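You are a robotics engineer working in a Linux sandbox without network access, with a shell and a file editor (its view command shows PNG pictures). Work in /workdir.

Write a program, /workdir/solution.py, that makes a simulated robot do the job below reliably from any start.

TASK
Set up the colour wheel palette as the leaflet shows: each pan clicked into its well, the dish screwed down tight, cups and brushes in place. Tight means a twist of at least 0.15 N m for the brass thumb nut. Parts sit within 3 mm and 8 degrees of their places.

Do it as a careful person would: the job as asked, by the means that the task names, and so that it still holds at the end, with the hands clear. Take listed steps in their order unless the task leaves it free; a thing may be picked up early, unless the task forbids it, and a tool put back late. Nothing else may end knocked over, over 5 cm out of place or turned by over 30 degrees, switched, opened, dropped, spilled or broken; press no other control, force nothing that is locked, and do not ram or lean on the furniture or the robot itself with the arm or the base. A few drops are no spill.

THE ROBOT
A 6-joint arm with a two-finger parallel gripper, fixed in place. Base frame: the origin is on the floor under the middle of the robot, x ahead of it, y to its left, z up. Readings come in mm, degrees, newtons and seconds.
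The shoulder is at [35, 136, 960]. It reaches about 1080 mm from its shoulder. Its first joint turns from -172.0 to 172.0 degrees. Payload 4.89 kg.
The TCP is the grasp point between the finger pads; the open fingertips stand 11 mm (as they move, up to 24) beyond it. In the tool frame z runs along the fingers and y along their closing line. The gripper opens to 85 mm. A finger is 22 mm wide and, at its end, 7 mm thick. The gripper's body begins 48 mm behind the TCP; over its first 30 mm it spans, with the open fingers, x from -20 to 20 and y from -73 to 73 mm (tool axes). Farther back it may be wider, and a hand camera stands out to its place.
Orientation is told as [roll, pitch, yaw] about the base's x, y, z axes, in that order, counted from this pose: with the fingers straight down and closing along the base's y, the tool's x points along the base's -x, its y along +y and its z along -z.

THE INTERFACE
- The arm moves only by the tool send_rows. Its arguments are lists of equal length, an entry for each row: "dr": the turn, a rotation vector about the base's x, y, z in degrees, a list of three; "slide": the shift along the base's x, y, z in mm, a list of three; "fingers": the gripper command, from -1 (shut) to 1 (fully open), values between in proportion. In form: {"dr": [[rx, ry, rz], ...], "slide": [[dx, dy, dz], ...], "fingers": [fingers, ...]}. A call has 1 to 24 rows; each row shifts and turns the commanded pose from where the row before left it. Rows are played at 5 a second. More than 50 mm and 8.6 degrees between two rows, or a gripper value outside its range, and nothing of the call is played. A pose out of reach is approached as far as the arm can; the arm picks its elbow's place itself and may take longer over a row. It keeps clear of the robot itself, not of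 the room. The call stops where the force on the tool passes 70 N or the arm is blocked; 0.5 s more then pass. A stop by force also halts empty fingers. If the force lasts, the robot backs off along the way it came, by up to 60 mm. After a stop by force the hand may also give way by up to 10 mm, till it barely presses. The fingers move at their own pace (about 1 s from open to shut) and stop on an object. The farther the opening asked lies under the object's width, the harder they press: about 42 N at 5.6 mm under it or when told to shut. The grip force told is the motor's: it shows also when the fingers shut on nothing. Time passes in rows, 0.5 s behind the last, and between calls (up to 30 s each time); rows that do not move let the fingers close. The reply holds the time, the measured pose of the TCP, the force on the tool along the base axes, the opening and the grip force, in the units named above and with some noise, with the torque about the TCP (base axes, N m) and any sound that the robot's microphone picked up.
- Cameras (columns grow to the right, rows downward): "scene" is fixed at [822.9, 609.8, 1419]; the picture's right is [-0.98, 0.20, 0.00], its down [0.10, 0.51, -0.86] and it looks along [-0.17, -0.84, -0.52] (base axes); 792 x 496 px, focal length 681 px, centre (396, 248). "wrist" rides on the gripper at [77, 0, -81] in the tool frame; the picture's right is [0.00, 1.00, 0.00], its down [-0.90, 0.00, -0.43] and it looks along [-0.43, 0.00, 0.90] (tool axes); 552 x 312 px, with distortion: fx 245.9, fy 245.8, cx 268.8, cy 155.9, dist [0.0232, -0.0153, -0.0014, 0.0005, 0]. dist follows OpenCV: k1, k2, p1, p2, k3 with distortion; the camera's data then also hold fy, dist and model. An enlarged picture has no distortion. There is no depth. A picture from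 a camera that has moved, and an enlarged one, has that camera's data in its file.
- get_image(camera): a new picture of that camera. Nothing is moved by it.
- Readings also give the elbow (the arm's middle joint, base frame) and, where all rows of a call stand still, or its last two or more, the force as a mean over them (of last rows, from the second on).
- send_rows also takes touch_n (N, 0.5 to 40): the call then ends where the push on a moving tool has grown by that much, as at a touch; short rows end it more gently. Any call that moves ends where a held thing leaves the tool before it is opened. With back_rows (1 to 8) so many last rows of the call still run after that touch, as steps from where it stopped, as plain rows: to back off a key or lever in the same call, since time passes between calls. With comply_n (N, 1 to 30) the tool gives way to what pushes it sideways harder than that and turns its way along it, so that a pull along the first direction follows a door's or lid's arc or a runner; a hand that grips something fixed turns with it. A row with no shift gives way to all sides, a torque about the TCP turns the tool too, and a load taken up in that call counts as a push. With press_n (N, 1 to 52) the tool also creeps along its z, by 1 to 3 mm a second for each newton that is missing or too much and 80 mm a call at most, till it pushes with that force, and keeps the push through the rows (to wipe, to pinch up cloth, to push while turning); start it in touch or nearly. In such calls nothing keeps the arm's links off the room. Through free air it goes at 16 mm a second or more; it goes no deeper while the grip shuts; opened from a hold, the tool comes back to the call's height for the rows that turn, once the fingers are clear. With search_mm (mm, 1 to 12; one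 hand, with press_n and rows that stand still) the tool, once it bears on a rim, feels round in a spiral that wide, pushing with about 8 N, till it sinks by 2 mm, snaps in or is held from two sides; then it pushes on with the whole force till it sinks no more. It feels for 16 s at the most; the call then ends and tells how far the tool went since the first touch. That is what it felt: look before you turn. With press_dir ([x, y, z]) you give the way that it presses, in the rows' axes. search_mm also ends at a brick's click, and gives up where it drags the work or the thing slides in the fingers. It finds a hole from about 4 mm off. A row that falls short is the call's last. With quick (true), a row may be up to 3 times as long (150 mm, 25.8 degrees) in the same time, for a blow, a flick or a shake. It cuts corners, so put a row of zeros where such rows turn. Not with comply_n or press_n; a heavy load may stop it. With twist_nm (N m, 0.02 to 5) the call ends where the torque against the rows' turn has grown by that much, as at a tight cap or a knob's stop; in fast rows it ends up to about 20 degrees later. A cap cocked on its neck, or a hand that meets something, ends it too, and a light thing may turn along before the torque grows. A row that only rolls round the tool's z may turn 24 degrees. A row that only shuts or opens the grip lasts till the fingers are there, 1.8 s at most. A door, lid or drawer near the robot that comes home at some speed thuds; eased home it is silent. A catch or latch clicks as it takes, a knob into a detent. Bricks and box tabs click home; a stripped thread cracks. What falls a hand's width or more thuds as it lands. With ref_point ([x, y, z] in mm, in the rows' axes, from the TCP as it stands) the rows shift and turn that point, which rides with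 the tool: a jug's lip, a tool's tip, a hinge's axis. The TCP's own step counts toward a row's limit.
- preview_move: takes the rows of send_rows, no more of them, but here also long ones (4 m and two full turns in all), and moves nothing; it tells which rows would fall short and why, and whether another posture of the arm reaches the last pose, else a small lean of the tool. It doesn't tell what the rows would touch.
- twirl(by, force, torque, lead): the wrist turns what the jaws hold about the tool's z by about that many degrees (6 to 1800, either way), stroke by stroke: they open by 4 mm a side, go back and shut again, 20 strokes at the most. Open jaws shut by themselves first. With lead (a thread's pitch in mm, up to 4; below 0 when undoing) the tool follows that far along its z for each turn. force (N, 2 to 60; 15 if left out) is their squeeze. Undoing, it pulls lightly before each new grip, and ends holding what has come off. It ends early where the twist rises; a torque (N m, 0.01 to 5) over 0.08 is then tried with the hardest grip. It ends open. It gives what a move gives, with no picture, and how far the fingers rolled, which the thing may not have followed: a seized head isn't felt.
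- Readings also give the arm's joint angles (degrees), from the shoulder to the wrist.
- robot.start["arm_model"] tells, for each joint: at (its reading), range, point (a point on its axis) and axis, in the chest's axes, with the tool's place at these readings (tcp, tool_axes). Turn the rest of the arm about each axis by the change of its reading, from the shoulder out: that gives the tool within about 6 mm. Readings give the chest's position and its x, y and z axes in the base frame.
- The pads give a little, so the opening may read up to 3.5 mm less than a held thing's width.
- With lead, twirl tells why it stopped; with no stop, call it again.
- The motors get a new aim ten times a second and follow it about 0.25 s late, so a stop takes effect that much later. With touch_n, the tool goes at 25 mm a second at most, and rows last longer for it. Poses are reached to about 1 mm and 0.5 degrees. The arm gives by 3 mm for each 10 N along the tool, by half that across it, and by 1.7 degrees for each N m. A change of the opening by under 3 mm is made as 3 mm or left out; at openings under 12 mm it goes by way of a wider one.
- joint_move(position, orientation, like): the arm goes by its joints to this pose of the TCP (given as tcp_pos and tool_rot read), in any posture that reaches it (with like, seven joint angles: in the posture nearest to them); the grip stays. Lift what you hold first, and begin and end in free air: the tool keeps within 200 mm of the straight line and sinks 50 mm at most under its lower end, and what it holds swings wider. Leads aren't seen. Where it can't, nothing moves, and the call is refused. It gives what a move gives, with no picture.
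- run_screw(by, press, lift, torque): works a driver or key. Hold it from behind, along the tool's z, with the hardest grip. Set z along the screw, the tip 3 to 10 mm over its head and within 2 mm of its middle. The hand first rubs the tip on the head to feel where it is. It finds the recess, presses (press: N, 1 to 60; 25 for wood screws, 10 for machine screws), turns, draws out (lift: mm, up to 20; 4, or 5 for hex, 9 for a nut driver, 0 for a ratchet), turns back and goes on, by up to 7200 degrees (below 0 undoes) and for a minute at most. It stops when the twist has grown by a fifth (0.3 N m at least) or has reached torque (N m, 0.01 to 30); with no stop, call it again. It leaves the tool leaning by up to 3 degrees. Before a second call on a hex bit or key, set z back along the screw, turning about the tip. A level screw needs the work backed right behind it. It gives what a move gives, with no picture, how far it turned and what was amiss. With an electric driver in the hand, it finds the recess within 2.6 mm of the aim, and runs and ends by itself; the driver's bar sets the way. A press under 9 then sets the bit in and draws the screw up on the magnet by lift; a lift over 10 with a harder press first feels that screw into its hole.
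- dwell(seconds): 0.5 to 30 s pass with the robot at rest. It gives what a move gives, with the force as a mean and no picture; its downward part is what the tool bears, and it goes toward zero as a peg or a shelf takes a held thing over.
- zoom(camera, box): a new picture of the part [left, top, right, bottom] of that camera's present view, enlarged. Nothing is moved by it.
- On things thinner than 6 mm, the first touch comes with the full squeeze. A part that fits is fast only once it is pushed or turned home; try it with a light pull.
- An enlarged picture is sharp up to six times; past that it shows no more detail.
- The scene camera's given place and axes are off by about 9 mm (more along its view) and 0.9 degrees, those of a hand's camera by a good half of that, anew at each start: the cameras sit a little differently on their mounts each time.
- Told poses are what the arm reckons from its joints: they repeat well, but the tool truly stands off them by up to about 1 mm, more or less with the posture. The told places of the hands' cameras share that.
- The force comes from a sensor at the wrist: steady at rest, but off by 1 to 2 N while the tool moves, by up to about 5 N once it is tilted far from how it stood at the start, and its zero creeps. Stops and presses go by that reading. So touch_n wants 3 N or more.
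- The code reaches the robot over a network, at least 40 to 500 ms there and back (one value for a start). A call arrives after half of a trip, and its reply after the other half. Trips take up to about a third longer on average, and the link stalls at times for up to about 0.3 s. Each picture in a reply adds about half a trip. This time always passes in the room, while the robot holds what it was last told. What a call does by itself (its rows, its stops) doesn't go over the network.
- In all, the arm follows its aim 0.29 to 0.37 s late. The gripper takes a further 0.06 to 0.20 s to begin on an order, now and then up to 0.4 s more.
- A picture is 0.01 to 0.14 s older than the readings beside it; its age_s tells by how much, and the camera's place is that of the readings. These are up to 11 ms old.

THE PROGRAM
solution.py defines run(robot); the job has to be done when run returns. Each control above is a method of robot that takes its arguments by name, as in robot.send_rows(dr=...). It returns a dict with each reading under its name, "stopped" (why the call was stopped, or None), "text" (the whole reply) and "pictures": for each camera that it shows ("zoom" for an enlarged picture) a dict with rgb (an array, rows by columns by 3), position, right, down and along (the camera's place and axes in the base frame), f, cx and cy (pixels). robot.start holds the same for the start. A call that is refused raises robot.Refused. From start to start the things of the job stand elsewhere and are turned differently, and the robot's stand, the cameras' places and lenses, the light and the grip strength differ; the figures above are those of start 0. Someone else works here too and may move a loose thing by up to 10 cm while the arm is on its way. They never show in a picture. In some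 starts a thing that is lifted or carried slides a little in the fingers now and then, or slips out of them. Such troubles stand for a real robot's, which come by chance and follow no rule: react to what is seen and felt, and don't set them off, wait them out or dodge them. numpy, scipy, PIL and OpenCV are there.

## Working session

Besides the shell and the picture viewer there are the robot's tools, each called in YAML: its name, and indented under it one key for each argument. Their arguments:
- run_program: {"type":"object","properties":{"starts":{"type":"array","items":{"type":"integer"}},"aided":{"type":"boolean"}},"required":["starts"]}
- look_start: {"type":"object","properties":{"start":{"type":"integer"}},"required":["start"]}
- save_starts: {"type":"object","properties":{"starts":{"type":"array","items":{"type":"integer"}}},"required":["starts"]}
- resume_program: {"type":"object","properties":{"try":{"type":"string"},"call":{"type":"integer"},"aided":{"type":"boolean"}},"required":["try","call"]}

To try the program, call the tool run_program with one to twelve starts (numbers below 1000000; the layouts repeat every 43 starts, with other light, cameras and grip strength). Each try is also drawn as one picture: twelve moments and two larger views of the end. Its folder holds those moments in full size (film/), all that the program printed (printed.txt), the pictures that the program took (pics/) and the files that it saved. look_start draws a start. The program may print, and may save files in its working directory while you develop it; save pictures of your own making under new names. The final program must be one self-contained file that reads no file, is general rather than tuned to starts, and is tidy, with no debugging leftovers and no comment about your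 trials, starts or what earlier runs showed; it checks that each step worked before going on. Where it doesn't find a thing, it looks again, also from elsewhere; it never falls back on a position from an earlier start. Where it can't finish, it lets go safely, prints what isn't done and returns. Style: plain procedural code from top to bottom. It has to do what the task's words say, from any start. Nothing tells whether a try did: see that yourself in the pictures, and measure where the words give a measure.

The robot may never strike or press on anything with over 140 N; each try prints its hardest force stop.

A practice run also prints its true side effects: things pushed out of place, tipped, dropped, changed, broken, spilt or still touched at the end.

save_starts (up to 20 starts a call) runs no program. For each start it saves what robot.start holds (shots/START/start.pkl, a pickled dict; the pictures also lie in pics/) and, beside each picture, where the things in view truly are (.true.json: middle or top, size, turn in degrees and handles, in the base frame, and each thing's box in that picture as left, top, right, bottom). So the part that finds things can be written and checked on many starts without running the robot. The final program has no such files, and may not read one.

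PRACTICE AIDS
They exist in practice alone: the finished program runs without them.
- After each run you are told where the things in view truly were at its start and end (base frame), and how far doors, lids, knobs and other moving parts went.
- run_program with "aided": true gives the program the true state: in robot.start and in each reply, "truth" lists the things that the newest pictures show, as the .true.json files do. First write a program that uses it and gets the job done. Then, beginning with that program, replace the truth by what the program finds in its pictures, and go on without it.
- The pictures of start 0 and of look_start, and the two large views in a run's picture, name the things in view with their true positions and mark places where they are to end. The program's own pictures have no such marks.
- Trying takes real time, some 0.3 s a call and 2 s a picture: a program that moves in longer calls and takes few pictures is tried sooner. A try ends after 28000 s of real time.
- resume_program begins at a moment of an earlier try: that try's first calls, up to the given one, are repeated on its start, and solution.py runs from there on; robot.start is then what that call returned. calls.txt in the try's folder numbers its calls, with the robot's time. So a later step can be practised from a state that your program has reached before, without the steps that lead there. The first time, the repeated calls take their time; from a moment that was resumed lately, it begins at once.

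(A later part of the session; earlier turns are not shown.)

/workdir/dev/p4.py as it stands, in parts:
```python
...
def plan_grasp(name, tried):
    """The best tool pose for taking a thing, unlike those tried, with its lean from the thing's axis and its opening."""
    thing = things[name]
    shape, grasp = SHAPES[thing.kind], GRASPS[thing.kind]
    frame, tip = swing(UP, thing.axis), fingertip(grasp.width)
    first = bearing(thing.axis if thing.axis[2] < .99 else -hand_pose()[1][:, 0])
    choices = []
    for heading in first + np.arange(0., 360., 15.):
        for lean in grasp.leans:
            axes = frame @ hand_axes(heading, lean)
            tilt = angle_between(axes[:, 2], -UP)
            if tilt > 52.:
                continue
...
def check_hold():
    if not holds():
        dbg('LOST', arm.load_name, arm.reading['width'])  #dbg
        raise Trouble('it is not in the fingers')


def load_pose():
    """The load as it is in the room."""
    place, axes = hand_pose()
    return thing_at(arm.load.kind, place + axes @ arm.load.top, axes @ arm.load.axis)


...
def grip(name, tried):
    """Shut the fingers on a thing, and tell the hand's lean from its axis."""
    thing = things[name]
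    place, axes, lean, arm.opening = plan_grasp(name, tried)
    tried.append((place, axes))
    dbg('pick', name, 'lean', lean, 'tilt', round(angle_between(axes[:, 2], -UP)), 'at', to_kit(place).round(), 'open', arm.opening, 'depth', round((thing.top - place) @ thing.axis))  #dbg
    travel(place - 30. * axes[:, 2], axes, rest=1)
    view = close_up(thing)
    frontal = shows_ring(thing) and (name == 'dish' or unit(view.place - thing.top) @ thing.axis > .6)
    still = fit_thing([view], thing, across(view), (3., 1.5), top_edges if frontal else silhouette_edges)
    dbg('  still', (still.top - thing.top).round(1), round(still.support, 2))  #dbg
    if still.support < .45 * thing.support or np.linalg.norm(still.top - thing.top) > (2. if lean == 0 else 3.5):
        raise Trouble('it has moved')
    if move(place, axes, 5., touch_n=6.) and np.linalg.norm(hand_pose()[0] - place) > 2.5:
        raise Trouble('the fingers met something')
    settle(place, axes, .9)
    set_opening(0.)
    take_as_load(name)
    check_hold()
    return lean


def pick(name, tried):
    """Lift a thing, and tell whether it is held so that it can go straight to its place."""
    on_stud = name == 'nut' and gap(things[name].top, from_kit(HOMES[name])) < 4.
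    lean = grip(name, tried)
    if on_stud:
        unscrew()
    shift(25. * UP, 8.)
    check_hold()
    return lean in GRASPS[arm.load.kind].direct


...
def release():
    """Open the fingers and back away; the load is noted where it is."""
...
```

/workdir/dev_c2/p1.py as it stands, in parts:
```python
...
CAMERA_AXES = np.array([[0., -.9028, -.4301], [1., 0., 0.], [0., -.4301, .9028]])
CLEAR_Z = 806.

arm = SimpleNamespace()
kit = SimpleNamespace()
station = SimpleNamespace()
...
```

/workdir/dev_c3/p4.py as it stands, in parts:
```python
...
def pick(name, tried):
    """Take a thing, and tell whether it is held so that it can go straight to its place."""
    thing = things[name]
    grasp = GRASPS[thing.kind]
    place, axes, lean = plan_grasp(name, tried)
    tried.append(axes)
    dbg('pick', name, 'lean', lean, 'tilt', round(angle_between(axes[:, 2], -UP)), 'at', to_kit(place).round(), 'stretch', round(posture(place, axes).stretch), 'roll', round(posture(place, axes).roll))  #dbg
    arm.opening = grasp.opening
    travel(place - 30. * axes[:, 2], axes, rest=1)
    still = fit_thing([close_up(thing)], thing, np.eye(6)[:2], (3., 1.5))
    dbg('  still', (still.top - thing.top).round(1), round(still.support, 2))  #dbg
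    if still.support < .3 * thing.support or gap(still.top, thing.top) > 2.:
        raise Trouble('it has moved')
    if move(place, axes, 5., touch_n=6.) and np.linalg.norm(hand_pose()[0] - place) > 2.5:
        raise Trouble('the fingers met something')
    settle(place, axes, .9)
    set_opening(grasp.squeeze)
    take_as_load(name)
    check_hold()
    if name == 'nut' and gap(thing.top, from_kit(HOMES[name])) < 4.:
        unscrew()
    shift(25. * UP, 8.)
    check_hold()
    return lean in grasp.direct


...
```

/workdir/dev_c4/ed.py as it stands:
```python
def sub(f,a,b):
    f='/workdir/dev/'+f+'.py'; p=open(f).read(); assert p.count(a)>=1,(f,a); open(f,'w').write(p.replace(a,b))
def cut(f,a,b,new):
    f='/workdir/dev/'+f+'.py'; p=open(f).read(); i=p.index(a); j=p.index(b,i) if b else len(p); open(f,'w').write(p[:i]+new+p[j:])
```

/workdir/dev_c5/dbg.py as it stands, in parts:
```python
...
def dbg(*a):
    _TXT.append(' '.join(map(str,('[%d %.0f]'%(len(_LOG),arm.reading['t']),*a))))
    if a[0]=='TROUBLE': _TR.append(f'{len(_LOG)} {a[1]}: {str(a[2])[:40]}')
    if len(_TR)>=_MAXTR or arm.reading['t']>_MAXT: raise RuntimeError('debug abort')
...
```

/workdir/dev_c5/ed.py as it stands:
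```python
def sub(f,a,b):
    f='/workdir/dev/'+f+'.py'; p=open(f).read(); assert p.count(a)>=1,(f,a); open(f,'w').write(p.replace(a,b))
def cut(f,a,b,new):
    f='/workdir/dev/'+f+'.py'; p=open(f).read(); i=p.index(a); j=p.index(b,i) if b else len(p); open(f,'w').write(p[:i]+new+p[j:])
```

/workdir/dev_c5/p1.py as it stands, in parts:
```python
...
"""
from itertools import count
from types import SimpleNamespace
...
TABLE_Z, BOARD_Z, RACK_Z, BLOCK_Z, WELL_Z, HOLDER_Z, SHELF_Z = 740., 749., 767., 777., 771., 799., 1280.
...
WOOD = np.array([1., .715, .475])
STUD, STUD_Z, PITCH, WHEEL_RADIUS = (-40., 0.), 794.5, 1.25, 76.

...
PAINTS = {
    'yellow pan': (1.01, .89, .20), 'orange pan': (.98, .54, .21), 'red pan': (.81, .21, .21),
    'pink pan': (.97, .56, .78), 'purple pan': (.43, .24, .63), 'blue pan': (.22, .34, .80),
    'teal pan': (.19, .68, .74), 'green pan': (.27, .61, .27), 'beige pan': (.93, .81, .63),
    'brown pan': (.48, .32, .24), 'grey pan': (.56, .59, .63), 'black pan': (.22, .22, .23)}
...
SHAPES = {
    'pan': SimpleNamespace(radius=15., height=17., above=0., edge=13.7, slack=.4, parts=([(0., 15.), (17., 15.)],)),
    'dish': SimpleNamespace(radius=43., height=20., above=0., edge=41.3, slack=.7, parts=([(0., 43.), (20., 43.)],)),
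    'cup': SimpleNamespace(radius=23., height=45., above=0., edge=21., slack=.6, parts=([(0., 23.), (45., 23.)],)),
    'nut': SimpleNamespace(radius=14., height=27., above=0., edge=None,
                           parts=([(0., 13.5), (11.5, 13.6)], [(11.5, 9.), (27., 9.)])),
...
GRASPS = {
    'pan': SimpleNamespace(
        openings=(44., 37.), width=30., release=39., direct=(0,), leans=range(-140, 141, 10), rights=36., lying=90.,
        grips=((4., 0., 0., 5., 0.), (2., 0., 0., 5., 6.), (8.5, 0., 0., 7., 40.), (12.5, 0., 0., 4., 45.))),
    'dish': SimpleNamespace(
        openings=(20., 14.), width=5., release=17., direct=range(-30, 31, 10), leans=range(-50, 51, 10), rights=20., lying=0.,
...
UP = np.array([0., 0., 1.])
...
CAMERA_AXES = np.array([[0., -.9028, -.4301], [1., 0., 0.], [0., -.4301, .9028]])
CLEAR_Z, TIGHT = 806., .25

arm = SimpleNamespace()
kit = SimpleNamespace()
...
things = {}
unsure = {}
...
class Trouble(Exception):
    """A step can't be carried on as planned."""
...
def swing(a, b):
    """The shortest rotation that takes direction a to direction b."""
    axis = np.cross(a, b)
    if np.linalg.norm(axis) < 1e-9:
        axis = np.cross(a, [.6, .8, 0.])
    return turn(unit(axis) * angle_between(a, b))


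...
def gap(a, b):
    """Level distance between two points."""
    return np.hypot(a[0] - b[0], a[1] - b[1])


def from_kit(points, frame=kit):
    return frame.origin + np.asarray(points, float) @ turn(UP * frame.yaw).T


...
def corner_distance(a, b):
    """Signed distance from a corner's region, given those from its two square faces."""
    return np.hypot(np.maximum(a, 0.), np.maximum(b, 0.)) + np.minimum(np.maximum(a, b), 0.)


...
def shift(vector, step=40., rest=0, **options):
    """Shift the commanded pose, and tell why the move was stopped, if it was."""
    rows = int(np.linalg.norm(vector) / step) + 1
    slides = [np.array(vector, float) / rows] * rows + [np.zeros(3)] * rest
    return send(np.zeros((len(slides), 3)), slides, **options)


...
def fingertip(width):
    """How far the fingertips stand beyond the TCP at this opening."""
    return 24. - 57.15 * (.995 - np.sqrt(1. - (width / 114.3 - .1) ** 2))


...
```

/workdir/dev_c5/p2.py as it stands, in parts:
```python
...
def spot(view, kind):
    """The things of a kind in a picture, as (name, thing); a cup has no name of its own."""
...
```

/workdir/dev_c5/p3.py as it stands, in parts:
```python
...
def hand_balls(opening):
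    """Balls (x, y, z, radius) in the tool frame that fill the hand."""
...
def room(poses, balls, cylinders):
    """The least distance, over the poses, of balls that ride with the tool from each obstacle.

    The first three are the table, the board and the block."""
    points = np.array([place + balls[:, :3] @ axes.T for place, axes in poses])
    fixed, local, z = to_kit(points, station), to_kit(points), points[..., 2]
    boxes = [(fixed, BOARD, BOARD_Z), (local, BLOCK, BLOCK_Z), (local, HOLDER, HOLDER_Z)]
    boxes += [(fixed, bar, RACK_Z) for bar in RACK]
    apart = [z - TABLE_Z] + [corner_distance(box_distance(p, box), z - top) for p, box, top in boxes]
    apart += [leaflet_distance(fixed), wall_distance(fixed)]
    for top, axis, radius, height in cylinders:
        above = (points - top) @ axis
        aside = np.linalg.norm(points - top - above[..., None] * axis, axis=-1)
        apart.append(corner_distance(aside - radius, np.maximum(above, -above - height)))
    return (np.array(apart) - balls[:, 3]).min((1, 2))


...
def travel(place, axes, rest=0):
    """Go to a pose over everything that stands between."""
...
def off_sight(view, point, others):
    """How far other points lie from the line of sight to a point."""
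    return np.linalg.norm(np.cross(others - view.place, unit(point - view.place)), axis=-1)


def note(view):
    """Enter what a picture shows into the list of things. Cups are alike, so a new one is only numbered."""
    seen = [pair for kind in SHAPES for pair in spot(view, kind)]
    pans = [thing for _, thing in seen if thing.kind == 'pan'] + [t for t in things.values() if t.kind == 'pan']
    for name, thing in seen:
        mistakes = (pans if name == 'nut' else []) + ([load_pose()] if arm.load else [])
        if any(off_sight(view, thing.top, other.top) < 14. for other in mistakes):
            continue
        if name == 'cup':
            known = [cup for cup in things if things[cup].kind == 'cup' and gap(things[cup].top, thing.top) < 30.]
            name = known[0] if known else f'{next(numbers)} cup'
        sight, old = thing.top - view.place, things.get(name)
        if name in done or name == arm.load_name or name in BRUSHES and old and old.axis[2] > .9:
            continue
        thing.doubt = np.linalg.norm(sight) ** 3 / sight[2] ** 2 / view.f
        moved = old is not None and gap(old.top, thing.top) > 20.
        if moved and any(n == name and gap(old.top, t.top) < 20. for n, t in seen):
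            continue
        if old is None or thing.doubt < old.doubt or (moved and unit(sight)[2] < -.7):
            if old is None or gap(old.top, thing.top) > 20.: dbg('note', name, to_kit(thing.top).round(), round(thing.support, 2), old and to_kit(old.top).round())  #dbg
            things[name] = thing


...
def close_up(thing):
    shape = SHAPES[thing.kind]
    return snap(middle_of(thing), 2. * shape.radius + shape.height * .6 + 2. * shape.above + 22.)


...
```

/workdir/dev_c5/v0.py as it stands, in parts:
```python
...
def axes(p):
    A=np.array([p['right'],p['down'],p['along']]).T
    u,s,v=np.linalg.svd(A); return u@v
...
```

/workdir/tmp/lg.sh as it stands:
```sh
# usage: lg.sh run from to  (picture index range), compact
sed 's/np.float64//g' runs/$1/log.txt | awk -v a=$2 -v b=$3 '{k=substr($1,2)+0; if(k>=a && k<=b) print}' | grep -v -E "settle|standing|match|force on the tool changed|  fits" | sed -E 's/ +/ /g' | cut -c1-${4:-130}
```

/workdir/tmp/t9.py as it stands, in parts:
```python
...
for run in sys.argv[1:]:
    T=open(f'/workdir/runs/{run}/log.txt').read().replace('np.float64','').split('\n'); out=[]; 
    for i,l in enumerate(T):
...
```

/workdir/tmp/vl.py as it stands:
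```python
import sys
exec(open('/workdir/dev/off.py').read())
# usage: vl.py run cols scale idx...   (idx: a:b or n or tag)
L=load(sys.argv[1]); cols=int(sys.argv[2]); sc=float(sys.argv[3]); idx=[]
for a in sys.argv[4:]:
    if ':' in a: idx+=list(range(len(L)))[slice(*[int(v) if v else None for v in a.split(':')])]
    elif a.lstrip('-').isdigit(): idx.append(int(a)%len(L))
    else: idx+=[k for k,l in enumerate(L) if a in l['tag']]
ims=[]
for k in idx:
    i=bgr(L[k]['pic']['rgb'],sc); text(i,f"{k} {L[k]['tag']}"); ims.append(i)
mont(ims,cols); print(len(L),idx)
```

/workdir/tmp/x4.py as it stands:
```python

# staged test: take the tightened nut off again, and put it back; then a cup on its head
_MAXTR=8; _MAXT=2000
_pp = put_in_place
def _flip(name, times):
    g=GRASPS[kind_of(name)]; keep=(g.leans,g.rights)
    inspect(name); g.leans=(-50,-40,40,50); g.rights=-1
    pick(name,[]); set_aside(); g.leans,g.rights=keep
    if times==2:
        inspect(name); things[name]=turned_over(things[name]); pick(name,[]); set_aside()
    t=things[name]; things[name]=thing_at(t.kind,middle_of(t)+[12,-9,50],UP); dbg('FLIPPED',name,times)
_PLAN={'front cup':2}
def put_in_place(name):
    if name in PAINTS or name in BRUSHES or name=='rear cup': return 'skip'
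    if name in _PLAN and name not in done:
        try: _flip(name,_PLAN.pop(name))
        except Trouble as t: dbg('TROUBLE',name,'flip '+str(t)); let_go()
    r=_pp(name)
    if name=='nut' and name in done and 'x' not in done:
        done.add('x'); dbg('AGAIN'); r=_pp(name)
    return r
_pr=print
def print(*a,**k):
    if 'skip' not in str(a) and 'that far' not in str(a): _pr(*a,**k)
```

View /workdir/runs/022_start5/film.png

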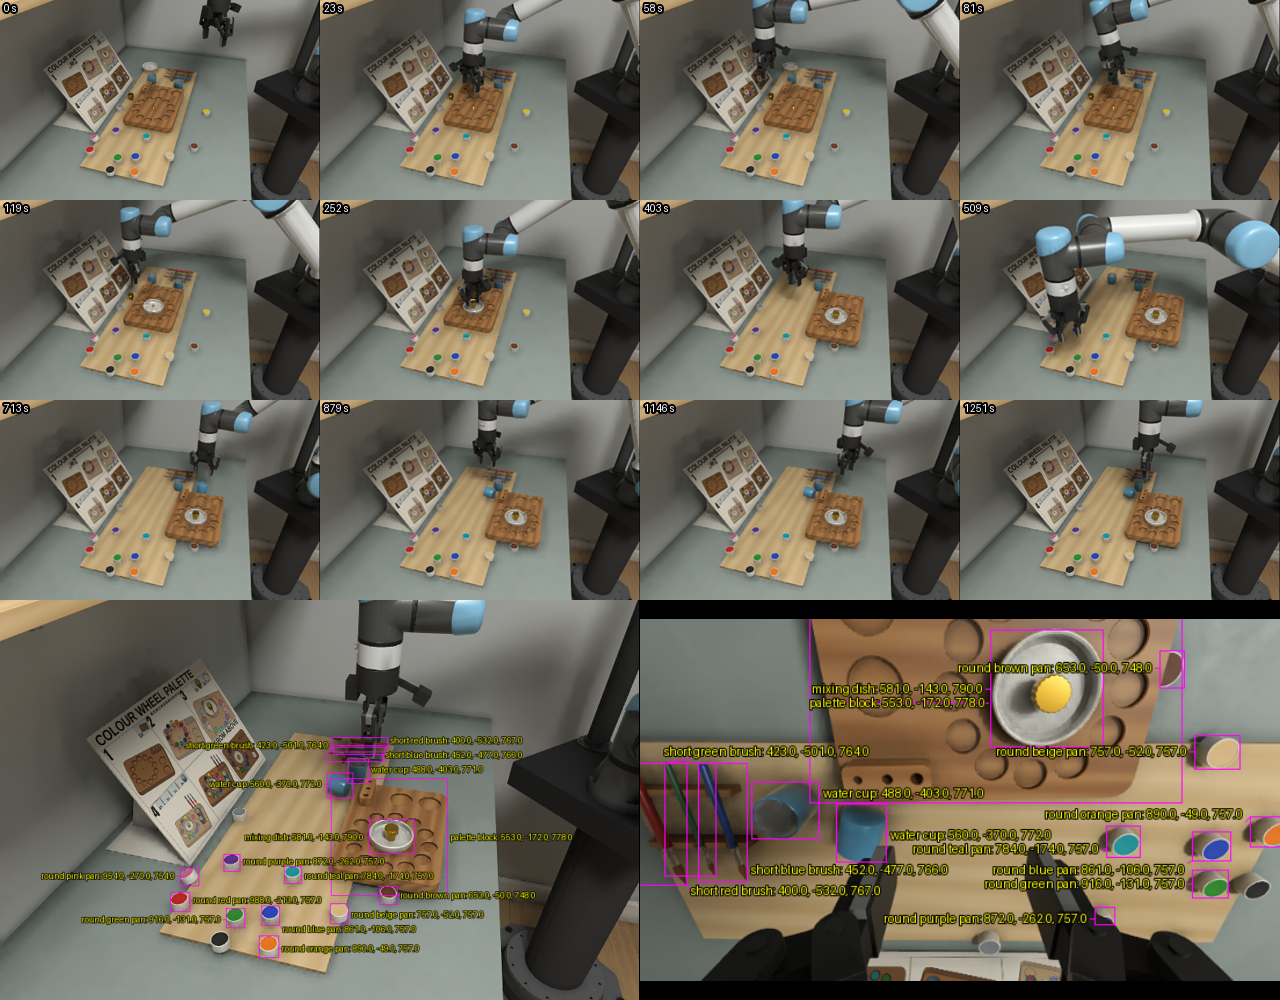

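```bash
cd /workdir && grep -n "cylinders\|obstacles(" dev/p[34].py | cut -c1-170; grep -h -B3 -A6 LOST runs/02[01]_*/log.txt | grep -E "LOST|inspect|pick" | sed 's/np.float64//g' | cut -c1-120 | head -60
```

```text
dev/p3.py:28:def obstacles(without=None):
dev/p3.py:38:def room(poses, balls, cylinders):
dev/p3.py:48:    for top, axis, radius, height in cylinders:
dev/p3.py:72:    now, cylinders, route, most = hand_pose(), obstacles(), None, 0.
dev/p3.py:87:            spare = min(links, room(poses, balls, cylinders).min(), 10.) if links > most else links
dev/p3.py:196:        roomy = reachable(place, axes) and room([(place, axes)], hand_balls(85.), obstacles()).min() > 20.
dev/p3.py:255:    balls, cylinders, choices = hand_balls(arm.reading['width']), obstacles(), []
dev/p3.py:270:        if not reachable(place, axes) or room([(place, axes)], balls, cylinders).min() < 20.:
dev/p3.py:274:        others = [c for c in cylinders if np.linalg.norm(c[0] - shape.above * thing.axis - thing.top) > 1.]
dev/p4.py:24:    cylinders = obstacles(name)
dev/p4.py:26:        cylinders.append((thing.top - 11.5 * thing.axis, thing.axis, shape.radius, 1.))
dev/p4.py:34:        apart = np.minimum(room(poses, hands[opening], cylinders), room(poses[:1], hands[grasp.width], cylinders))
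dev/p4.py:168:    balls, cylinders = hand_balls(GRASPS[arm.load.kind].release), obstacles()
dev/p4.py:174:        apart = room(poses, balls, cylinders)
dev/p4.py:203:    ball, cylinders = np.array([[0., 0., 5., radius]]), obstacles()
dev/p4.py:209:            spare = room([(floor, np.eye(3))], ball, cylinders)[2:].min()
[69 70] pick rear cup lean 0 tilt 0 at [195. -74. 796.] open 61.0 depth -2
[70 82] LOST rear cup 0.0
[70 82] LOST rear cup 0.0
[72 87] inspect rear cup [121.8 -19.  822. ] tilt 0 sup 0.95
[78 89] pick rear cup lean 0 tilt 0 at [122. -19. 824.] open 61.0 depth -2
[84 110] pick front cup lean 0 tilt 0 at [213.  85. 796.] open 61.0 depth -2
[85 123] LOST front cup 0.0
[85 123] LOST front cup 0.0
[135 222] pick red brush lean 60 tilt 30 at [334. -34. 780.] open 24.0 depth 23
[136 238] LOST red brush 0.0
[136 238] LOST red brush 0.0
[139 248] inspect red brush [106.2 143.6 772.6] tilt 117 sup 0.55
[145 253] pick red brush lean 110 tilt 7 at [107. 118. 803.] open 24.0 depth 37
[158 318] pick blue brush lean 60 tilt 30 at [258. -34. 780.] open 24.0 depth 23
[159 334] LOST blue brush 0.0
[159 334] LOST blue brush 0.0
[170 358] inspect blue brush [187.7  42.1 753.8] tilt 90 sup 0.73
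[215 484] pick green brush lean 70 tilt 20 at [296. -37. 779.] open 24.0 depth 25
[216 500] LOST green brush 0.0
[216 500] LOST green brush 0.0
[219 508] inspect green brush [125.7  39.6 792. ] tilt 66 sup 0.76
[225 513] pick green brush lean 80 tilt 20 at [153.  20. 800.] open 24.0 depth 27
[69 67] pick rear cup lean 0 tilt 0 at [195.   5. 796.] open 61.0 depth -2
[70 79] LOST rear cup 0.0
[70 79] LOST rear cup 0.0
[72 83] inspect rear cup [140.7   0.1 822. ] tilt 0 sup 0.97
[78 86] pick rear cup lean 0 tilt 0 at [141.   0. 824.] open 61.0 depth -2
[84 106] pick front cup lean 0 tilt 0 at [195. -75. 796.] open 61.0 depth -2
[85 118] LOST front cup 0.0
[85 118] LOST front cup 0.0
[87 122] inspect front cup [141.1 -69.7 822. ] tilt 0 sup 0.96
[93 124] pick front cup lean 0 tilt 0 at [141. -70. 824.] open 61.0 depth -2
[100 148] pick red brush lean 60 tilt 30 at [334. -35. 780.] open 24.0 depth 23
[101 162] LOST red brush 0.0
[101 162] LOST red brush 0.0
[104 172] inspect red brush [180.7 104.5 754.3] tilt 91 sup 0.61
[110 176] pick red brush lean 80 tilt 11 at [180.  85. 777.] open 24.0 depth 20
[128 235] pick blue brush lean 60 tilt 30 at [258. -35. 779.] open 24.0 depth 23
[129 251] LOST blue brush 0.0
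[129 251] LOST blue brush 0.0
[286 449] LOST green brush 0.0
[286 449] LOST green brush 0.0
[289 460] inspect green brush [173.4 111.1 752.4] tilt 91 sup 0.7
[295 464] pick green brush lean 90 tilt 1 at [174.  99. 775.] open 24.0 depth 12
[69 71] pick rear cup lean 0 tilt 0 at [203.   5. 796.] open 61.0 depth -2
[70 83] LOST rear cup 0.0
[70 83] LOST rear cup 0.0
[72 88] inspect rear cup [181.2   1.9 794. ] tilt 0 sup 0.93
[78 90] pick rear cup lean 0 tilt 0 at [181.   2. 796.] open 61.0 depth -2
[85 126] LOST front cup 0.0
[85 126] LOST front cup 0.0
[87 130] inspect front cup [127.3 -68.  822. ] tilt 0 sup 0.96
[93 133] pick front cup lean 0 tilt 0 at [127. -68. 824.] open 61.0 depth -2
[100 158] pick red brush lean 60 tilt 30 at [334. -36. 780.] open 24.0 depth 23
[101 171] LOST red brush 0.0
[101 171] LOST red brush 0.0
[104 180] inspect red brush [307.8   0.7 771.9] tilt 90 sup 0.79
[110 185] pick red brush lean 80 tilt 18 at [313. -36. 790.] open 24.0 depth 37
[128 248] pick blue brush lean 60 tilt 30 at [258. -36. 780.] open 24.0 depth 23
[129 264] LOST blue brush 0.0
```

```bash
cd /workdir && python3 tmp/vl.py 022_start5 3 0.6 76:85
```

```text
554 [76, 77, 78, 79, 80, 81, 82, 83, 84]
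```

View /workdir/tmp/a.png

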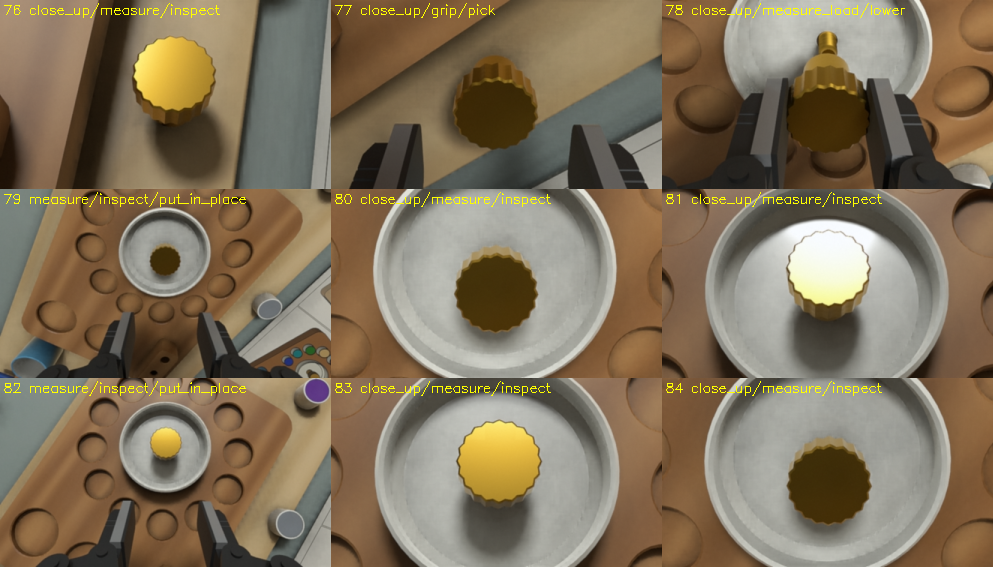

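```bash
cd /workdir && for r in runs/01[5-9]_* runs/021_*; do [ -f $r/log.txt ] && ! grep -q -E "DROP|FLIP" $r/log.txt && awk -v r=$r '/ pick /{p=$0} /LOST/{if(!l){l=$0; pl=p}} /inspect/{if(l){print r, "|", substr(pl,1,70), "|", substr(l,1,40), "|", substr($0,1,70); l=""}}' $r/log.txt; done | sed 's/np.float64//g; s/  */ /g' | cut -c1-210
```

```text
runs/015_start15 | [176 756] pick rear cup lean 0 tilt 0 at [218. -9. 796.] stretch 467 | [177 768] LOST rear cup 42.2 | [191 790] inspect rear cup [191.6 -5.1 794. ] tilt 0 sup 0.99
runs/015_start23 | [163 494] pick dish lean 0 tilt 0 at [-302. 1. 784.] stretch 689 r | [164 503] LOST dish 0.0 | [166 507] inspect dish [-263.1 0.4 769. ] tilt 0 sup 0.94
runs/015_start23 | [186 752] pick front cup lean 0 tilt 0 at [195. -75. 796.] stretch 358 | [187 760] LOST front cup 41.3 | [189 764] inspect front cup [195.1 -76.6 794. ] tilt 0 sup 0.98
runs/015_start23 | [189 764] pick front cup lean 0 tilt 0 at [195. -77. 796.] stretch 357 | [190 772] LOST front cup 41.6 | [192 776] inspect front cup [193.2 -79.4 794. ] tilt 0 sup 0.98
runs/016_start27 | [145 299] pick pink pan lean 0 tilt 0 at [ -80. -180. 772.] stretch 5 | [146 310] LOST pink pan 0.0 | [148 316] inspect pink pan [ 19.7 -24.3 794. ] tilt 0 sup 1.0
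runs/021_start15 | [122 381] pick beige pan lean 0 tilt 0 at [-204. -232. 772.] open 44. | [123 392] LOST beige pan 0.0 | [126 402] inspect beige pan [-147.7 -121.2 765.4] tilt 1 sup 0.89
runs/021_start19 | [134 398] pick green pan lean -10 tilt 10 at [-260. 40. 780.] open | [135 408] LOST green pan 0.0 | [144 424] inspect green pan [-260.3 20.2 766. ] tilt 0 sup 1.0
runs/021_start27 | [152 502] pick grey pan lean 0 tilt 0 at [-201. -15. 781.] open 44.0 | [153 508] LOST grey pan 0.0 | [162 524] inspect grey pan [-184. 62.2 766. ] tilt 0 sup 1.0
runs/021_start27 | [162 524] pick grey pan lean -10 tilt 10 at [-181. 60. 780.] open 4 | [163 537] LOST grey pan 0.0 | [165 542] inspect grey pan [-183.2 -179.3 757. ] tilt 0 sup 1.0
```

```bash
cd /workdir && python3 - <<'E'
import sys; sys.path.insert(0,'dev')
from ed import *
cut('p3','def obstacles(without=None):','def room(','''def cylinders_of(thing):
    """The cylinders that fill a thing. The dish is a floor and a wall, all else is solid."""
    shape = SHAPES[thing.kind]
    top, height = thing.top + shape.above * thing.axis, shape.height + shape.above
    if thing.kind != 'dish':
        return [Cylinder(top, thing.axis, shape.radius, height)]
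    return [Cylinder(top - DISH_DEPTH * thing.axis, thing.axis, shape.radius, height - DISH_DEPTH),
            Cylinder(top, thing.axis, shape.radius, height, bore=shape.radius - GRASPS['dish'].width)]


def obstacles(without=None):
    """The cylinders of the stud, the known things and the tall ones that may still be there."""
    present = [thing for name, thing in (*things.items(), *unsure.items()) if name != without]
    return [Cylinder(from_kit([*STUD, STUD_Z]), UP, 4., STUD_Z - BLOCK_Z)] + sum(map(cylinders_of, present), [])


''')
sub('p3','''    for top, axis, radius, height in cylinders:''','''    for top, axis, radius, height, bore in cylinders:''')
sub('p3','''corner_distance(aside - radius, np.maximum(above, -above - height))''','''corner_distance(np.maximum(aside - radius, bore - aside), np.maximum(above, -above - height))''')
sub('p1','''from itertools import count''','''from collections import namedtuple
from itertools import count''')
sub('p1','''arm = SimpleNamespace()''','''Cylinder = namedtuple('Cylinder', 'top axis radius height bore', defaults=[-np.inf])

arm = SimpleNamespace()''')
sub('p1','''STUD, STUD_Z, PITCH, WHEEL_RADIUS = (-40., 0.), 794.5, 1.25, 76.''','''STUD, STUD_Z, PITCH, WHEEL_RADIUS, DISH_DEPTH = (-40., 0.), 794.5, 1.25, 76., 11.5''')
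# view_of: the thing itself is no obstacle to the sight
sub('p3','''        others = [c for c in cylinders if np.linalg.norm(c[0] - shape.above * thing.axis - thing.top) > 1.]
''','')
sub('p3','''    balls, cylinders, choices = hand_balls(arm.reading['width']), obstacles(), []
''','''    balls, cylinders, choices = hand_balls(arm.reading['width']), obstacles(), []
    others = [c for c in cylinders if all(np.linalg.norm(c.top - own.top) > 1. for own in cylinders_of(thing))]
''')
sub('p4','''    cylinders = obstacles(name)
    if name == 'dish':
        cylinders.append((thing.top - 11.5 * thing.axis, thing.axis, shape.radius, 1.))
''','''    cylinders = obstacles(name) + cylinders_of(thing)[:1] * (name == 'dish')
''')
sub('p4','''    shape, grasp = SHAPES[thing.kind], GRASPS[thing.kind]
    frame, tip = swing(UP, thing.axis), fingertip(grasp.width)''','''    grasp = GRASPS[thing.kind]
    frame, tip = swing(UP, thing.axis), fingertip(grasp.width)''')
# note
cut('p3',"    seen = [pair for kind in SHAPES for pair in spot(view, kind)]","        if name == 'cup':",'''    seen = [(name, thing) for kind in SHAPES for name, thing in spot(view, kind) if name not in done]
    if 'dish' in done:
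        seen = [(name, thing) for name, thing in seen if name not in PAINTS or gap(thing.top, things['dish'].top) > 40.]
    pans = [thing for _, thing in seen if thing.kind == 'pan'] + [t for t in things.values() if t.kind == 'pan']
    for name, thing in seen:
        mistakes = (pans if name == 'nut' else []) + ([load_pose()] if arm.load else [])
        if any(off_sight(view, thing.top, other.top) < 14. for other in mistakes):
            continue
''')
# weight check
sub('p4','''    travel(place - 30. * axes[:, 2], axes, rest=1)
    view = close_up(thing)
''','''    travel(place - 30. * axes[:, 2], axes, rest=2)
    view, arm.tare = close_up(thing), arm.reading['ft_force'][2]
''')
sub('p4','''    shift(25. * UP, 8.)
    check_hold()
    return lean''','''    shift(25. * UP, 8., rest=2)
    check_hold()
    dbg('  weight', round(arm.tare - arm.reading['ft_force'][2], 1))  #dbg
    if arm.tare - arm.reading['ft_force'][2] > HEAVY:
        shift(-25. * UP, 3., rest=1)
        release()
        raise Trouble('something else comes up with it')
    return lean''')
sub('p1','''CLEAR_Z, TIGHT = 806., .25''','''CLEAR_Z = 806.

# The twist that the nut is given, in N m, and a weight in N that none of the loose things has.
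TIGHT, HEAVY = .25, 4.''')
E
sed -i "s/^_PLAN={'front cup':2}/_PLAN={'front cup':2}/" tmp/x4.py; sh build.sh tmp/x4.py; grep -n "pad(line" dev/p3.py
```

```text
283:        return .3 * max(12. - room([(np.zeros(3), np.eye(3))], np.pad(line, ((0, 0), (0, 1))), others)[2:].min(), 0.)
```

run_program:
  starts: [5,6,8]

```text
start 5: the program ran to its end; ended at 952 s after 201 calls; force stops 0; side effects: none; picture: runs/023_start5/film.png
truly, at the start (base frame, mm): palette block middle [661.0, -322.0, 774.0], turned -135.0 degrees; mixing dish middle [513.0, -663.0, 759.0], turned -167.0 degrees; water cup middle [488.0, -403.0, 771.0], turned 47.0 degrees; water cup middle [573.0, -524.0, 771.0], turned 41.0 degrees; short red brush middle [400.0, -533.0, 767.0], turned -135.0 degrees; short blue brush middle [451.0, -477.0, 766.0], turned -135.0 degrees; short green brush middle [422.0, -502.0, 764.0], turned -135.0 degrees; round yellow pan middle [486.0, -187.0, 748.0], turned 122.0 degrees; round orange pan middle [890.0, -48.0, 757.0], turned -154.0 degrees; round red pan middle [987.0, -212.0, 757.0], turned 177.0 degrees; round pink pan middle [954.0, -269.0, 754.0], turned 121.0 degrees; round purple pan middle [871.0, -262.0, 757.0], turned -135.0 degrees; round blue pan middle [861.0, -106.0, 757.0], turned 114.0 degrees; round teal pan middle [783.0, -174.0, 757.0], turned -135.0 degrees; round green pan middle [915.0, -130.0, 757.0], turned -135.0 degrees; round beige pan middle [756.0, -52.0, 757.0], turned 166.0 degrees
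truly, at the end (base frame, mm): palette block middle [662.0, -319.0, 774.0], turned -134.0 degrees; mixing dish middle [689.0, -291.0, 787.0], turned -165.0 degrees; water cup middle [488.0, -403.0, 771.0], turned 47.0 degrees; water cup middle [574.0, -524.0, 771.0], turned 41.0 degrees; short red brush middle [400.0, -533.0, 767.0], turned -135.0 degrees; short blue brush middle [452.0, -477.0, 766.0], turned -135.0 degrees; short green brush middle [423.0, -502.0, 764.0], turned -135.0 degrees; round yellow pan middle [486.0, -187.0, 748.0], turned 122.0 degrees; round orange pan middle [890.0, -48.0, 757.0], turned -154.0 degrees; round red pan middle [987.0, -212.0, 757.0], turned 177.0 degrees; round pink pan middle [955.0, -271.0, 753.0], turned 123.0 degrees; round purple pan middle [871.0, -262.0, 757.0], turned -135.0 degrees; round blue pan middle [861.0, -105.0, 757.0], turned 114.0 degrees; round teal pan middle [784.0, -174.0, 757.0], turned -135.0 degrees; round green pan middle [915.0, -130.0, 757.0], turned -135.0 degrees; round beige pan middle [756.0, -52.0, 757.0], turned 166.0 degrees
Traceback (most recent call last):
  File "solution.py", line 1731, in run
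    try: _run(robot)
         ~~~~^^^^^^^
  File "solution.py", line 1704, in run
    reasons[name] = put_in_place(name)
                    ~~~~~~~~~~~~^^^^^^
  File "solution.py", line 1754, in put_in_place
    done.add('x'); dbg('AGAIN'); r=_pp(name)
                                   ~~~^^^^^^
  File "solution.py", line 1641, in put_in_place
    find_block()
    ~~~~~~~~~~^^
  File "solution.py", line 1045, in find_block
    things[name] = at_home(name)
                   ~~~~~~~^^^^^^
  File "solution.py", line 1051, in at_home
    thing = thing_at(kind_of(name), from_kit(HOMES[name]), UP)
                                             ~~~~~^^^^^^
KeyError: 'x'
real 982 pics 111
SUMMARY done 2 87 nut: it is stuck on the stud

start 6: the program ran to its end; ended at 1430 s after 249 calls; force stops 0; side effects: none; picture: runs/023_start6/film.png
truly, at the start (base frame, mm): palette block middle [697.0, -428.0, 774.0], turned -135.0 degrees; mixing dish middle [554.0, -735.0, 759.0], turned -164.0 degrees; water cup middle [506.0, -513.0, 771.0], turned -135.0 degrees; water cup middle [589.0, -607.0, 771.0], turned -175.0 degrees; short red brush middle [435.0, -639.0, 767.0], turned -135.0 degrees; short blue brush middle [487.0, -583.0, 766.0], turned -135.0 degrees; short green brush middle [458.0, -608.0, 764.0], turned -135.0 degrees; round yellow pan middle [808.0, -202.0, 757.0], turned 79.0 degrees; round orange pan middle [885.0, -165.0, 757.0], turned -114.0 degrees; round red pan middle [974.0, -308.0, 757.0], turned 11.0 degrees; round pink pan middle [1069.0, -267.0, 754.0], turned 37.0 degrees; round purple pan middle [921.0, -345.0, 757.0], turned 138.0 degrees; round blue pan middle [621.0, -306.0, 754.0], turned 163.0 degrees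; round teal pan middle [819.0, -280.0, 757.0], turned -135.0 degrees; round green pan middle [938.0, -204.0, 757.0], turned -10.0 degrees; round beige pan middle [626.0, -185.0, 748.0], turned -94.0 degrees
truly, at the end (base frame, mm): palette block middle [695.0, -427.0, 774.0], turned -132.0 degrees; mixing dish middle [723.0, -397.0, 787.0], turned -164.0 degrees; water cup middle [506.0, -513.0, 771.0], turned -135.0 degrees; water cup middle [590.0, -608.0, 771.0], turned -175.0 degrees; short red brush middle [436.0, -639.0, 767.0], turned -135.0 degrees; short blue brush middle [488.0, -584.0, 766.0], turned -135.0 degrees; short green brush middle [459.0, -608.0, 764.0], turned -135.0 degrees; round yellow pan middle [808.0, -202.0, 757.0], turned 79.0 degrees; round orange pan middle [885.0, -165.0, 757.0], turned -114.0 degrees; round red pan middle [974.0, -308.0, 757.0], turned 11.0 degrees; round pink pan middle [1073.0, -263.0, 753.0], turned 35.0 degrees; round purple pan middle [921.0, -345.0, 757.0], turned 138.0 degrees; round blue pan middle [618.0, -304.0, 753.0], turned 164.0 degrees; round teal pan middle [819.0, -280.0, 757.0], turned -135.0 degrees; round green pan middle [939.0, -204.0, 757.0], turned -10.0 degrees; round beige pan middle [626.0, -185.0, 748.0], turned -94.0 degrees
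debug abort
real 1339 pics 116
SUMMARY done 2 88 nut: lost x8

start 8: the program ran to its end; ended at 1059 s after 204 calls; force stops 0; side effects: none; picture: runs/023_start8/film.png
truly, at the start (base frame, mm): palette block middle [626.0, -357.0, 774.0], turned -135.0 degrees; mixing dish middle [545.0, -675.0, 758.0], turned -115.0 degrees; water cup middle [427.0, -453.0, 771.0], turned 82.0 degrees; water cup middle [491.0, -499.0, 771.0], turned -135.0 degrees; short red brush middle [365.0, -568.0, 767.0], turned -135.0 degrees; short blue brush middle [416.0, -512.0, 766.0], turned -135.0 degrees; short green brush middle [387.0, -537.0, 764.0], turned -135.0 degrees; round yellow pan middle [534.0, -252.0, 754.0], turned -146.0 degrees; round orange pan middle [804.0, -53.0, 757.0], turned 144.0 degrees; round red pan middle [907.0, -158.0, 757.0], turned 116.0 degrees; round pink pan middle [993.0, -213.0, 757.0], turned -66.0 degrees; round purple pan middle [724.0, -460.0, 757.0], turned -40.0 degrees; round blue pan middle [640.0, -31.0, 748.0], turned -18.0 degrees; round teal pan middle [789.0, -235.0, 757.0], turned 180.0 degrees; round green pan middle [459.0, -182.0, 748.0], turned 177.0 degrees; round beige pan middle [715.0, -182.0, 757.0], turned 67.0 degrees
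truly, at the end (base frame, mm): palette block middle [625.0, -353.0, 774.0], turned -133.0 degrees; mixing dish middle [652.0, -325.0, 787.0], turned -114.0 degrees; water cup middle [427.0, -453.0, 771.0], turned 82.0 degrees; water cup middle [491.0, -499.0, 771.0], turned -135.0 degrees; short red brush middle [364.0, -568.0, 767.0], turned -135.0 degrees; short blue brush middle [416.0, -512.0, 766.0], turned -135.0 degrees; short green brush middle [387.0, -537.0, 764.0], turned -135.0 degrees; round yellow pan middle [532.0, -250.0, 753.0], turned -145.0 degrees; round orange pan middle [804.0, -53.0, 757.0], turned 144.0 degrees; round red pan middle [906.0, -159.0, 757.0], turned 116.0 degrees; round pink pan middle [993.0, -213.0, 757.0], turned -66.0 degrees; round purple pan middle [724.0, -460.0, 757.0], turned -40.0 degrees; round blue pan middle [640.0, -31.0, 748.0], turned -18.0 degrees; round teal pan middle [789.0, -235.0, 757.0], turned 180.0 degrees; round green pan middle [459.0, -182.0, 748.0], turned 177.0 degrees; round beige pan middle [715.0, -182.0, 757.0], turned 67.0 degrees
Traceback (most recent call last):
  File "solution.py", line 1731, in run
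    try: _run(robot)
         ~~~~^^^^^^^
  File "solution.py", line 1704, in run
    reasons[name] = put_in_place(name)
                    ~~~~~~~~~~~~^^^^^^
  File "solution.py", line 1754, in put_in_place
    done.add('x'); dbg('AGAIN'); r=_pp(name)
                                   ~~~^^^^^^
  File "solution.py", line 1641, in put_in_place
    find_block()
    ~~~~~~~~~~^^
  File "solution.py", line 1045, in find_block
    things[name] = at_home(name)
                   ~~~~~~~^^^^^^
  File "solution.py", line 1051, in at_home
    thing = thing_at(kind_of(name), from_kit(HOMES[name]), UP)
                                             ~~~~~^^^^^^
KeyError: 'x'
real 1014 pics 104
SUMMARY done 2 87 nut: lost
```

```bash
cd /workdir && for s in 5 6 8; do sh tmp/lg.sh 023_start$s 84 104 150 | grep -v -E "two|still"| head -32; echo; done; grep -h weight runs/023*/log.txt | head -20
```

```text
[86 351] inspect nut [-40.5 -0.4 808.4] tilt 0 sup 0.95
[86 351] pick nut lean 0 tilt 0 at [-40. -0. 821.] open 42.0 depth -13
[87 425] untwirl None 41.6 [689.4, -292.4, 824.8]
[87 495] untwirl None 41.2 [689.7, -292.4, 828.5]
[87 566] untwirl None 41.2 [689.4, -292.2, 831.8]
[87 633] untwirl None 40.9 [690.2, -291.4, 834.2]
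[87 682] untwirl it turns too hard, or the strokes slip, at about 0.40 N m 40.1 [690.8, -290.2, 842.2]
[87 685] TROUBLE nut it is stuck on the stud
[90 690] not there nut
[95 696] note nut [-42. 17. 776.] 0.0 None
[99 711] inspect nut [-41.2 -1.2 816.2] tilt 1 sup 0.58
[99 711] pick nut lean 0 tilt 1 at [-41. -1. 829.] open 42.0 depth -13
[100 742] weight 0.5
[101 743] slide [-0. -0.1 2.6] 1.2 0.82
[101 746] lower nut [ 0.2 -0. 5.7] False [0.3, 0.1, 0.6]
[101 752] press {'press_n': 8.0, 'search_mm': 3.0} [-42.3 -1.1 817.3] False [-0.1, -0.6, 1.0]
[101 798] twirl 720.0 None [690.1, -289.6, 823.1] [-0.03, 0.07, -0.02]
[101 855] twirl 720.0 None [690.5, -289.9, 821.7] [-0.08, 0.04, 0.0]
[101 911] twirl 720.0 None [690.3, -289.4, 819.0] [-0.08, 0.01, -0.01]
[101 926] twirl 18.0 the twist at the wrist rose to the torque asked for [690.2, -289.7, 818.8] [0.0, 0.04, -0.02]

[84 340] inspect nut [-39.7 -0.6 809. ] tilt 1 sup 0.68
[84 340] DONE nut 0.6
[84 340] AGAIN
[87 350] inspect nut [-39.7 -1. 808.1] tilt 0 sup 0.92
[87 350] pick nut lean 0 tilt 0 at [-40. -1. 821.] open 42.0 depth -13
[88 423] untwirl None 41.3 [724.1, -398.9, 824.9]
[88 492] untwirl None 41.3 [724.2, -399.1, 828.2]
[88 562] untwirl None 41.3 [724.2, -399.2, 831.6]
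[88 636] untwirl None 40.8 [722.7, -399.5, 834.6]
[88 666] untwirl the grip shut on nothing 0.0 [721.7, -398.8, 841.5]
[88 668] LOST nut 0.0
[88 668] TROUBLE nut it is not in the fingers
[88 668] LOST nut 0.0
[91 676] inspect nut [-39.7 -1.8 815.5] tilt 1 sup 0.95
[91 676] pick nut lean 0 tilt 1 at [-40. -2. 828.] open 42.0 depth -13
[92 752] untwirl the grip shut on nothing 0.0 [722.3, -398.0, 841.1]
[92 754] LOST nut 0.0
[92 754] TROUBLE nut it is not in the fingers
[92 754] LOST nut 0.0
[95 764] inspect nut [-38.7 -2.2 817. ] tilt 1 sup 0.92
[95 764] pick nut lean 0 tilt 1 at [-39. -2. 830.] open 42.0 depth -13
[96 832] untwirl it turns too hard, or the strokes slip, at about 0.55 N m 41.3 [722.5, -397.9, 837.4]
[96 846] untwirl it turns too hard, or the strokes slip, at about 0.51 N m 40.1 [723.4, -398.1, 842.1]
[96 849] untwirl the jaws are shut, and hold nothing 0.0 [723.4, -398.1, 842.1]
[96 851] LOST nut 0.0
[96 851] TROUBLE nut it is not in the fingers
[96 851] LOST nut 0.0
[99 861] inspect nut [-38.7 -2.4 815.3] tilt 0 sup 0.93
[99 861] pick nut lean 0 tilt 0 at [-39. -2. 828.] open 42.0 depth -13
[100 939] untwirl the grip shut on nothing 0.0 [721.6, -399.7, 841.1]
[100 941] LOST nut 0.0
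[100 941] TROUBLE nut it is not in the fingers

[86 393] inspect nut [-39.9 -0.3 807.7] tilt 0 sup 0.95
[86 393] pick nut lean 0 tilt 0 at [-40. -0. 820.] open 42.0 depth -13
[87 468] untwirl None 41.2 [654.1, -328.6, 823.9]
[87 533] untwirl None 41.2 [653.2, -328.9, 828.2]
[87 598] untwirl None 41.2 [653.6, -328.3, 830.8]
[87 668] untwirl None 40.9 [653.3, -326.0, 836.5]
[87 755] untwirl the grip shut on nothing 0.0 [651.8, -324.6, 841.6]
[87 758] LOST nut 0.0
[87 758] TROUBLE nut it is not in the fingers
[87 758] LOST nut 0.0
[90 768] inspect nut [-41.2 -4.8 816.2] tilt 1 sup 0.86
[90 768] pick nut lean 0 tilt 1 at [-41. -5. 829.] open 42.0 depth -13
[91 781] weight 1.3
[92 783] slide [0.1 0.1 0.9] 1.4 0.87
[92 788] lower nut [-0.4 -0.5 4. ] False [-1.2, 0.4, 0.6]
[92 806] press {'press_n': 8.0, 'search_mm': 3.0} [-39.9 3. 820.8] False [-0.2, 3.0, 7.4]
[93 809] slide [ 0.2 -0.2 1.1] 2.5 0.9
[93 813] lower nut [-0.3 -0.4 3.8] False [0.4, 0.3, 1.2]
[93 831] press {'press_n': 8.0, 'search_mm': 3.0} [-39.2 4.3 820.8] False [1.7, 2.8, 5.9]
[94 834] slide [ 0.1 -0.3 1.2] 2.9 0.92
[94 840] lower nut [-0.2 -0.4 3.5] False [-0.8, 0.4, 0.6]
[94 845] press {'press_n': 8.0, 'search_mm': 3.0} [-42.4 -4.8 815.5] False [0.0, -0.3, 0.6]
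[94 901] twirl 720.0 None [652.5, -324.3, 827.0] [-0.01, -0.1, 0.02]
[94 957] twirl 720.0 None [652.5, -324.3, 823.8] [0.02, 0.0, -0.01]
[94 1013] twirl 720.0 None [652.5, -324.3, 821.8] [-0.08, -0.13, -0.01]
[94 1028] twirl 9.0 the twist at the wrist rose to the torque asked for [652.4, -323.4, 821.8] [0.01, -0.03, 0.0]
[98 1044] inspect nut [-42.1 -5.2 808.5] tilt 0 sup 0.71
[104 1054] block [ 624.97 -352.06 0. -133.44 0.85 1.5 0.91 -0.47 -0.36 0.17] inl 143 143

[71 103]   weight 0.8
[78 140]   weight 1.1
[100 742]   weight 0.5
[71 97]   weight 1.5
[79 134]   weight 1.1
[71 135]   weight 1.3
[78 180]   weight 0.8
[91 781]   weight 1.3
```

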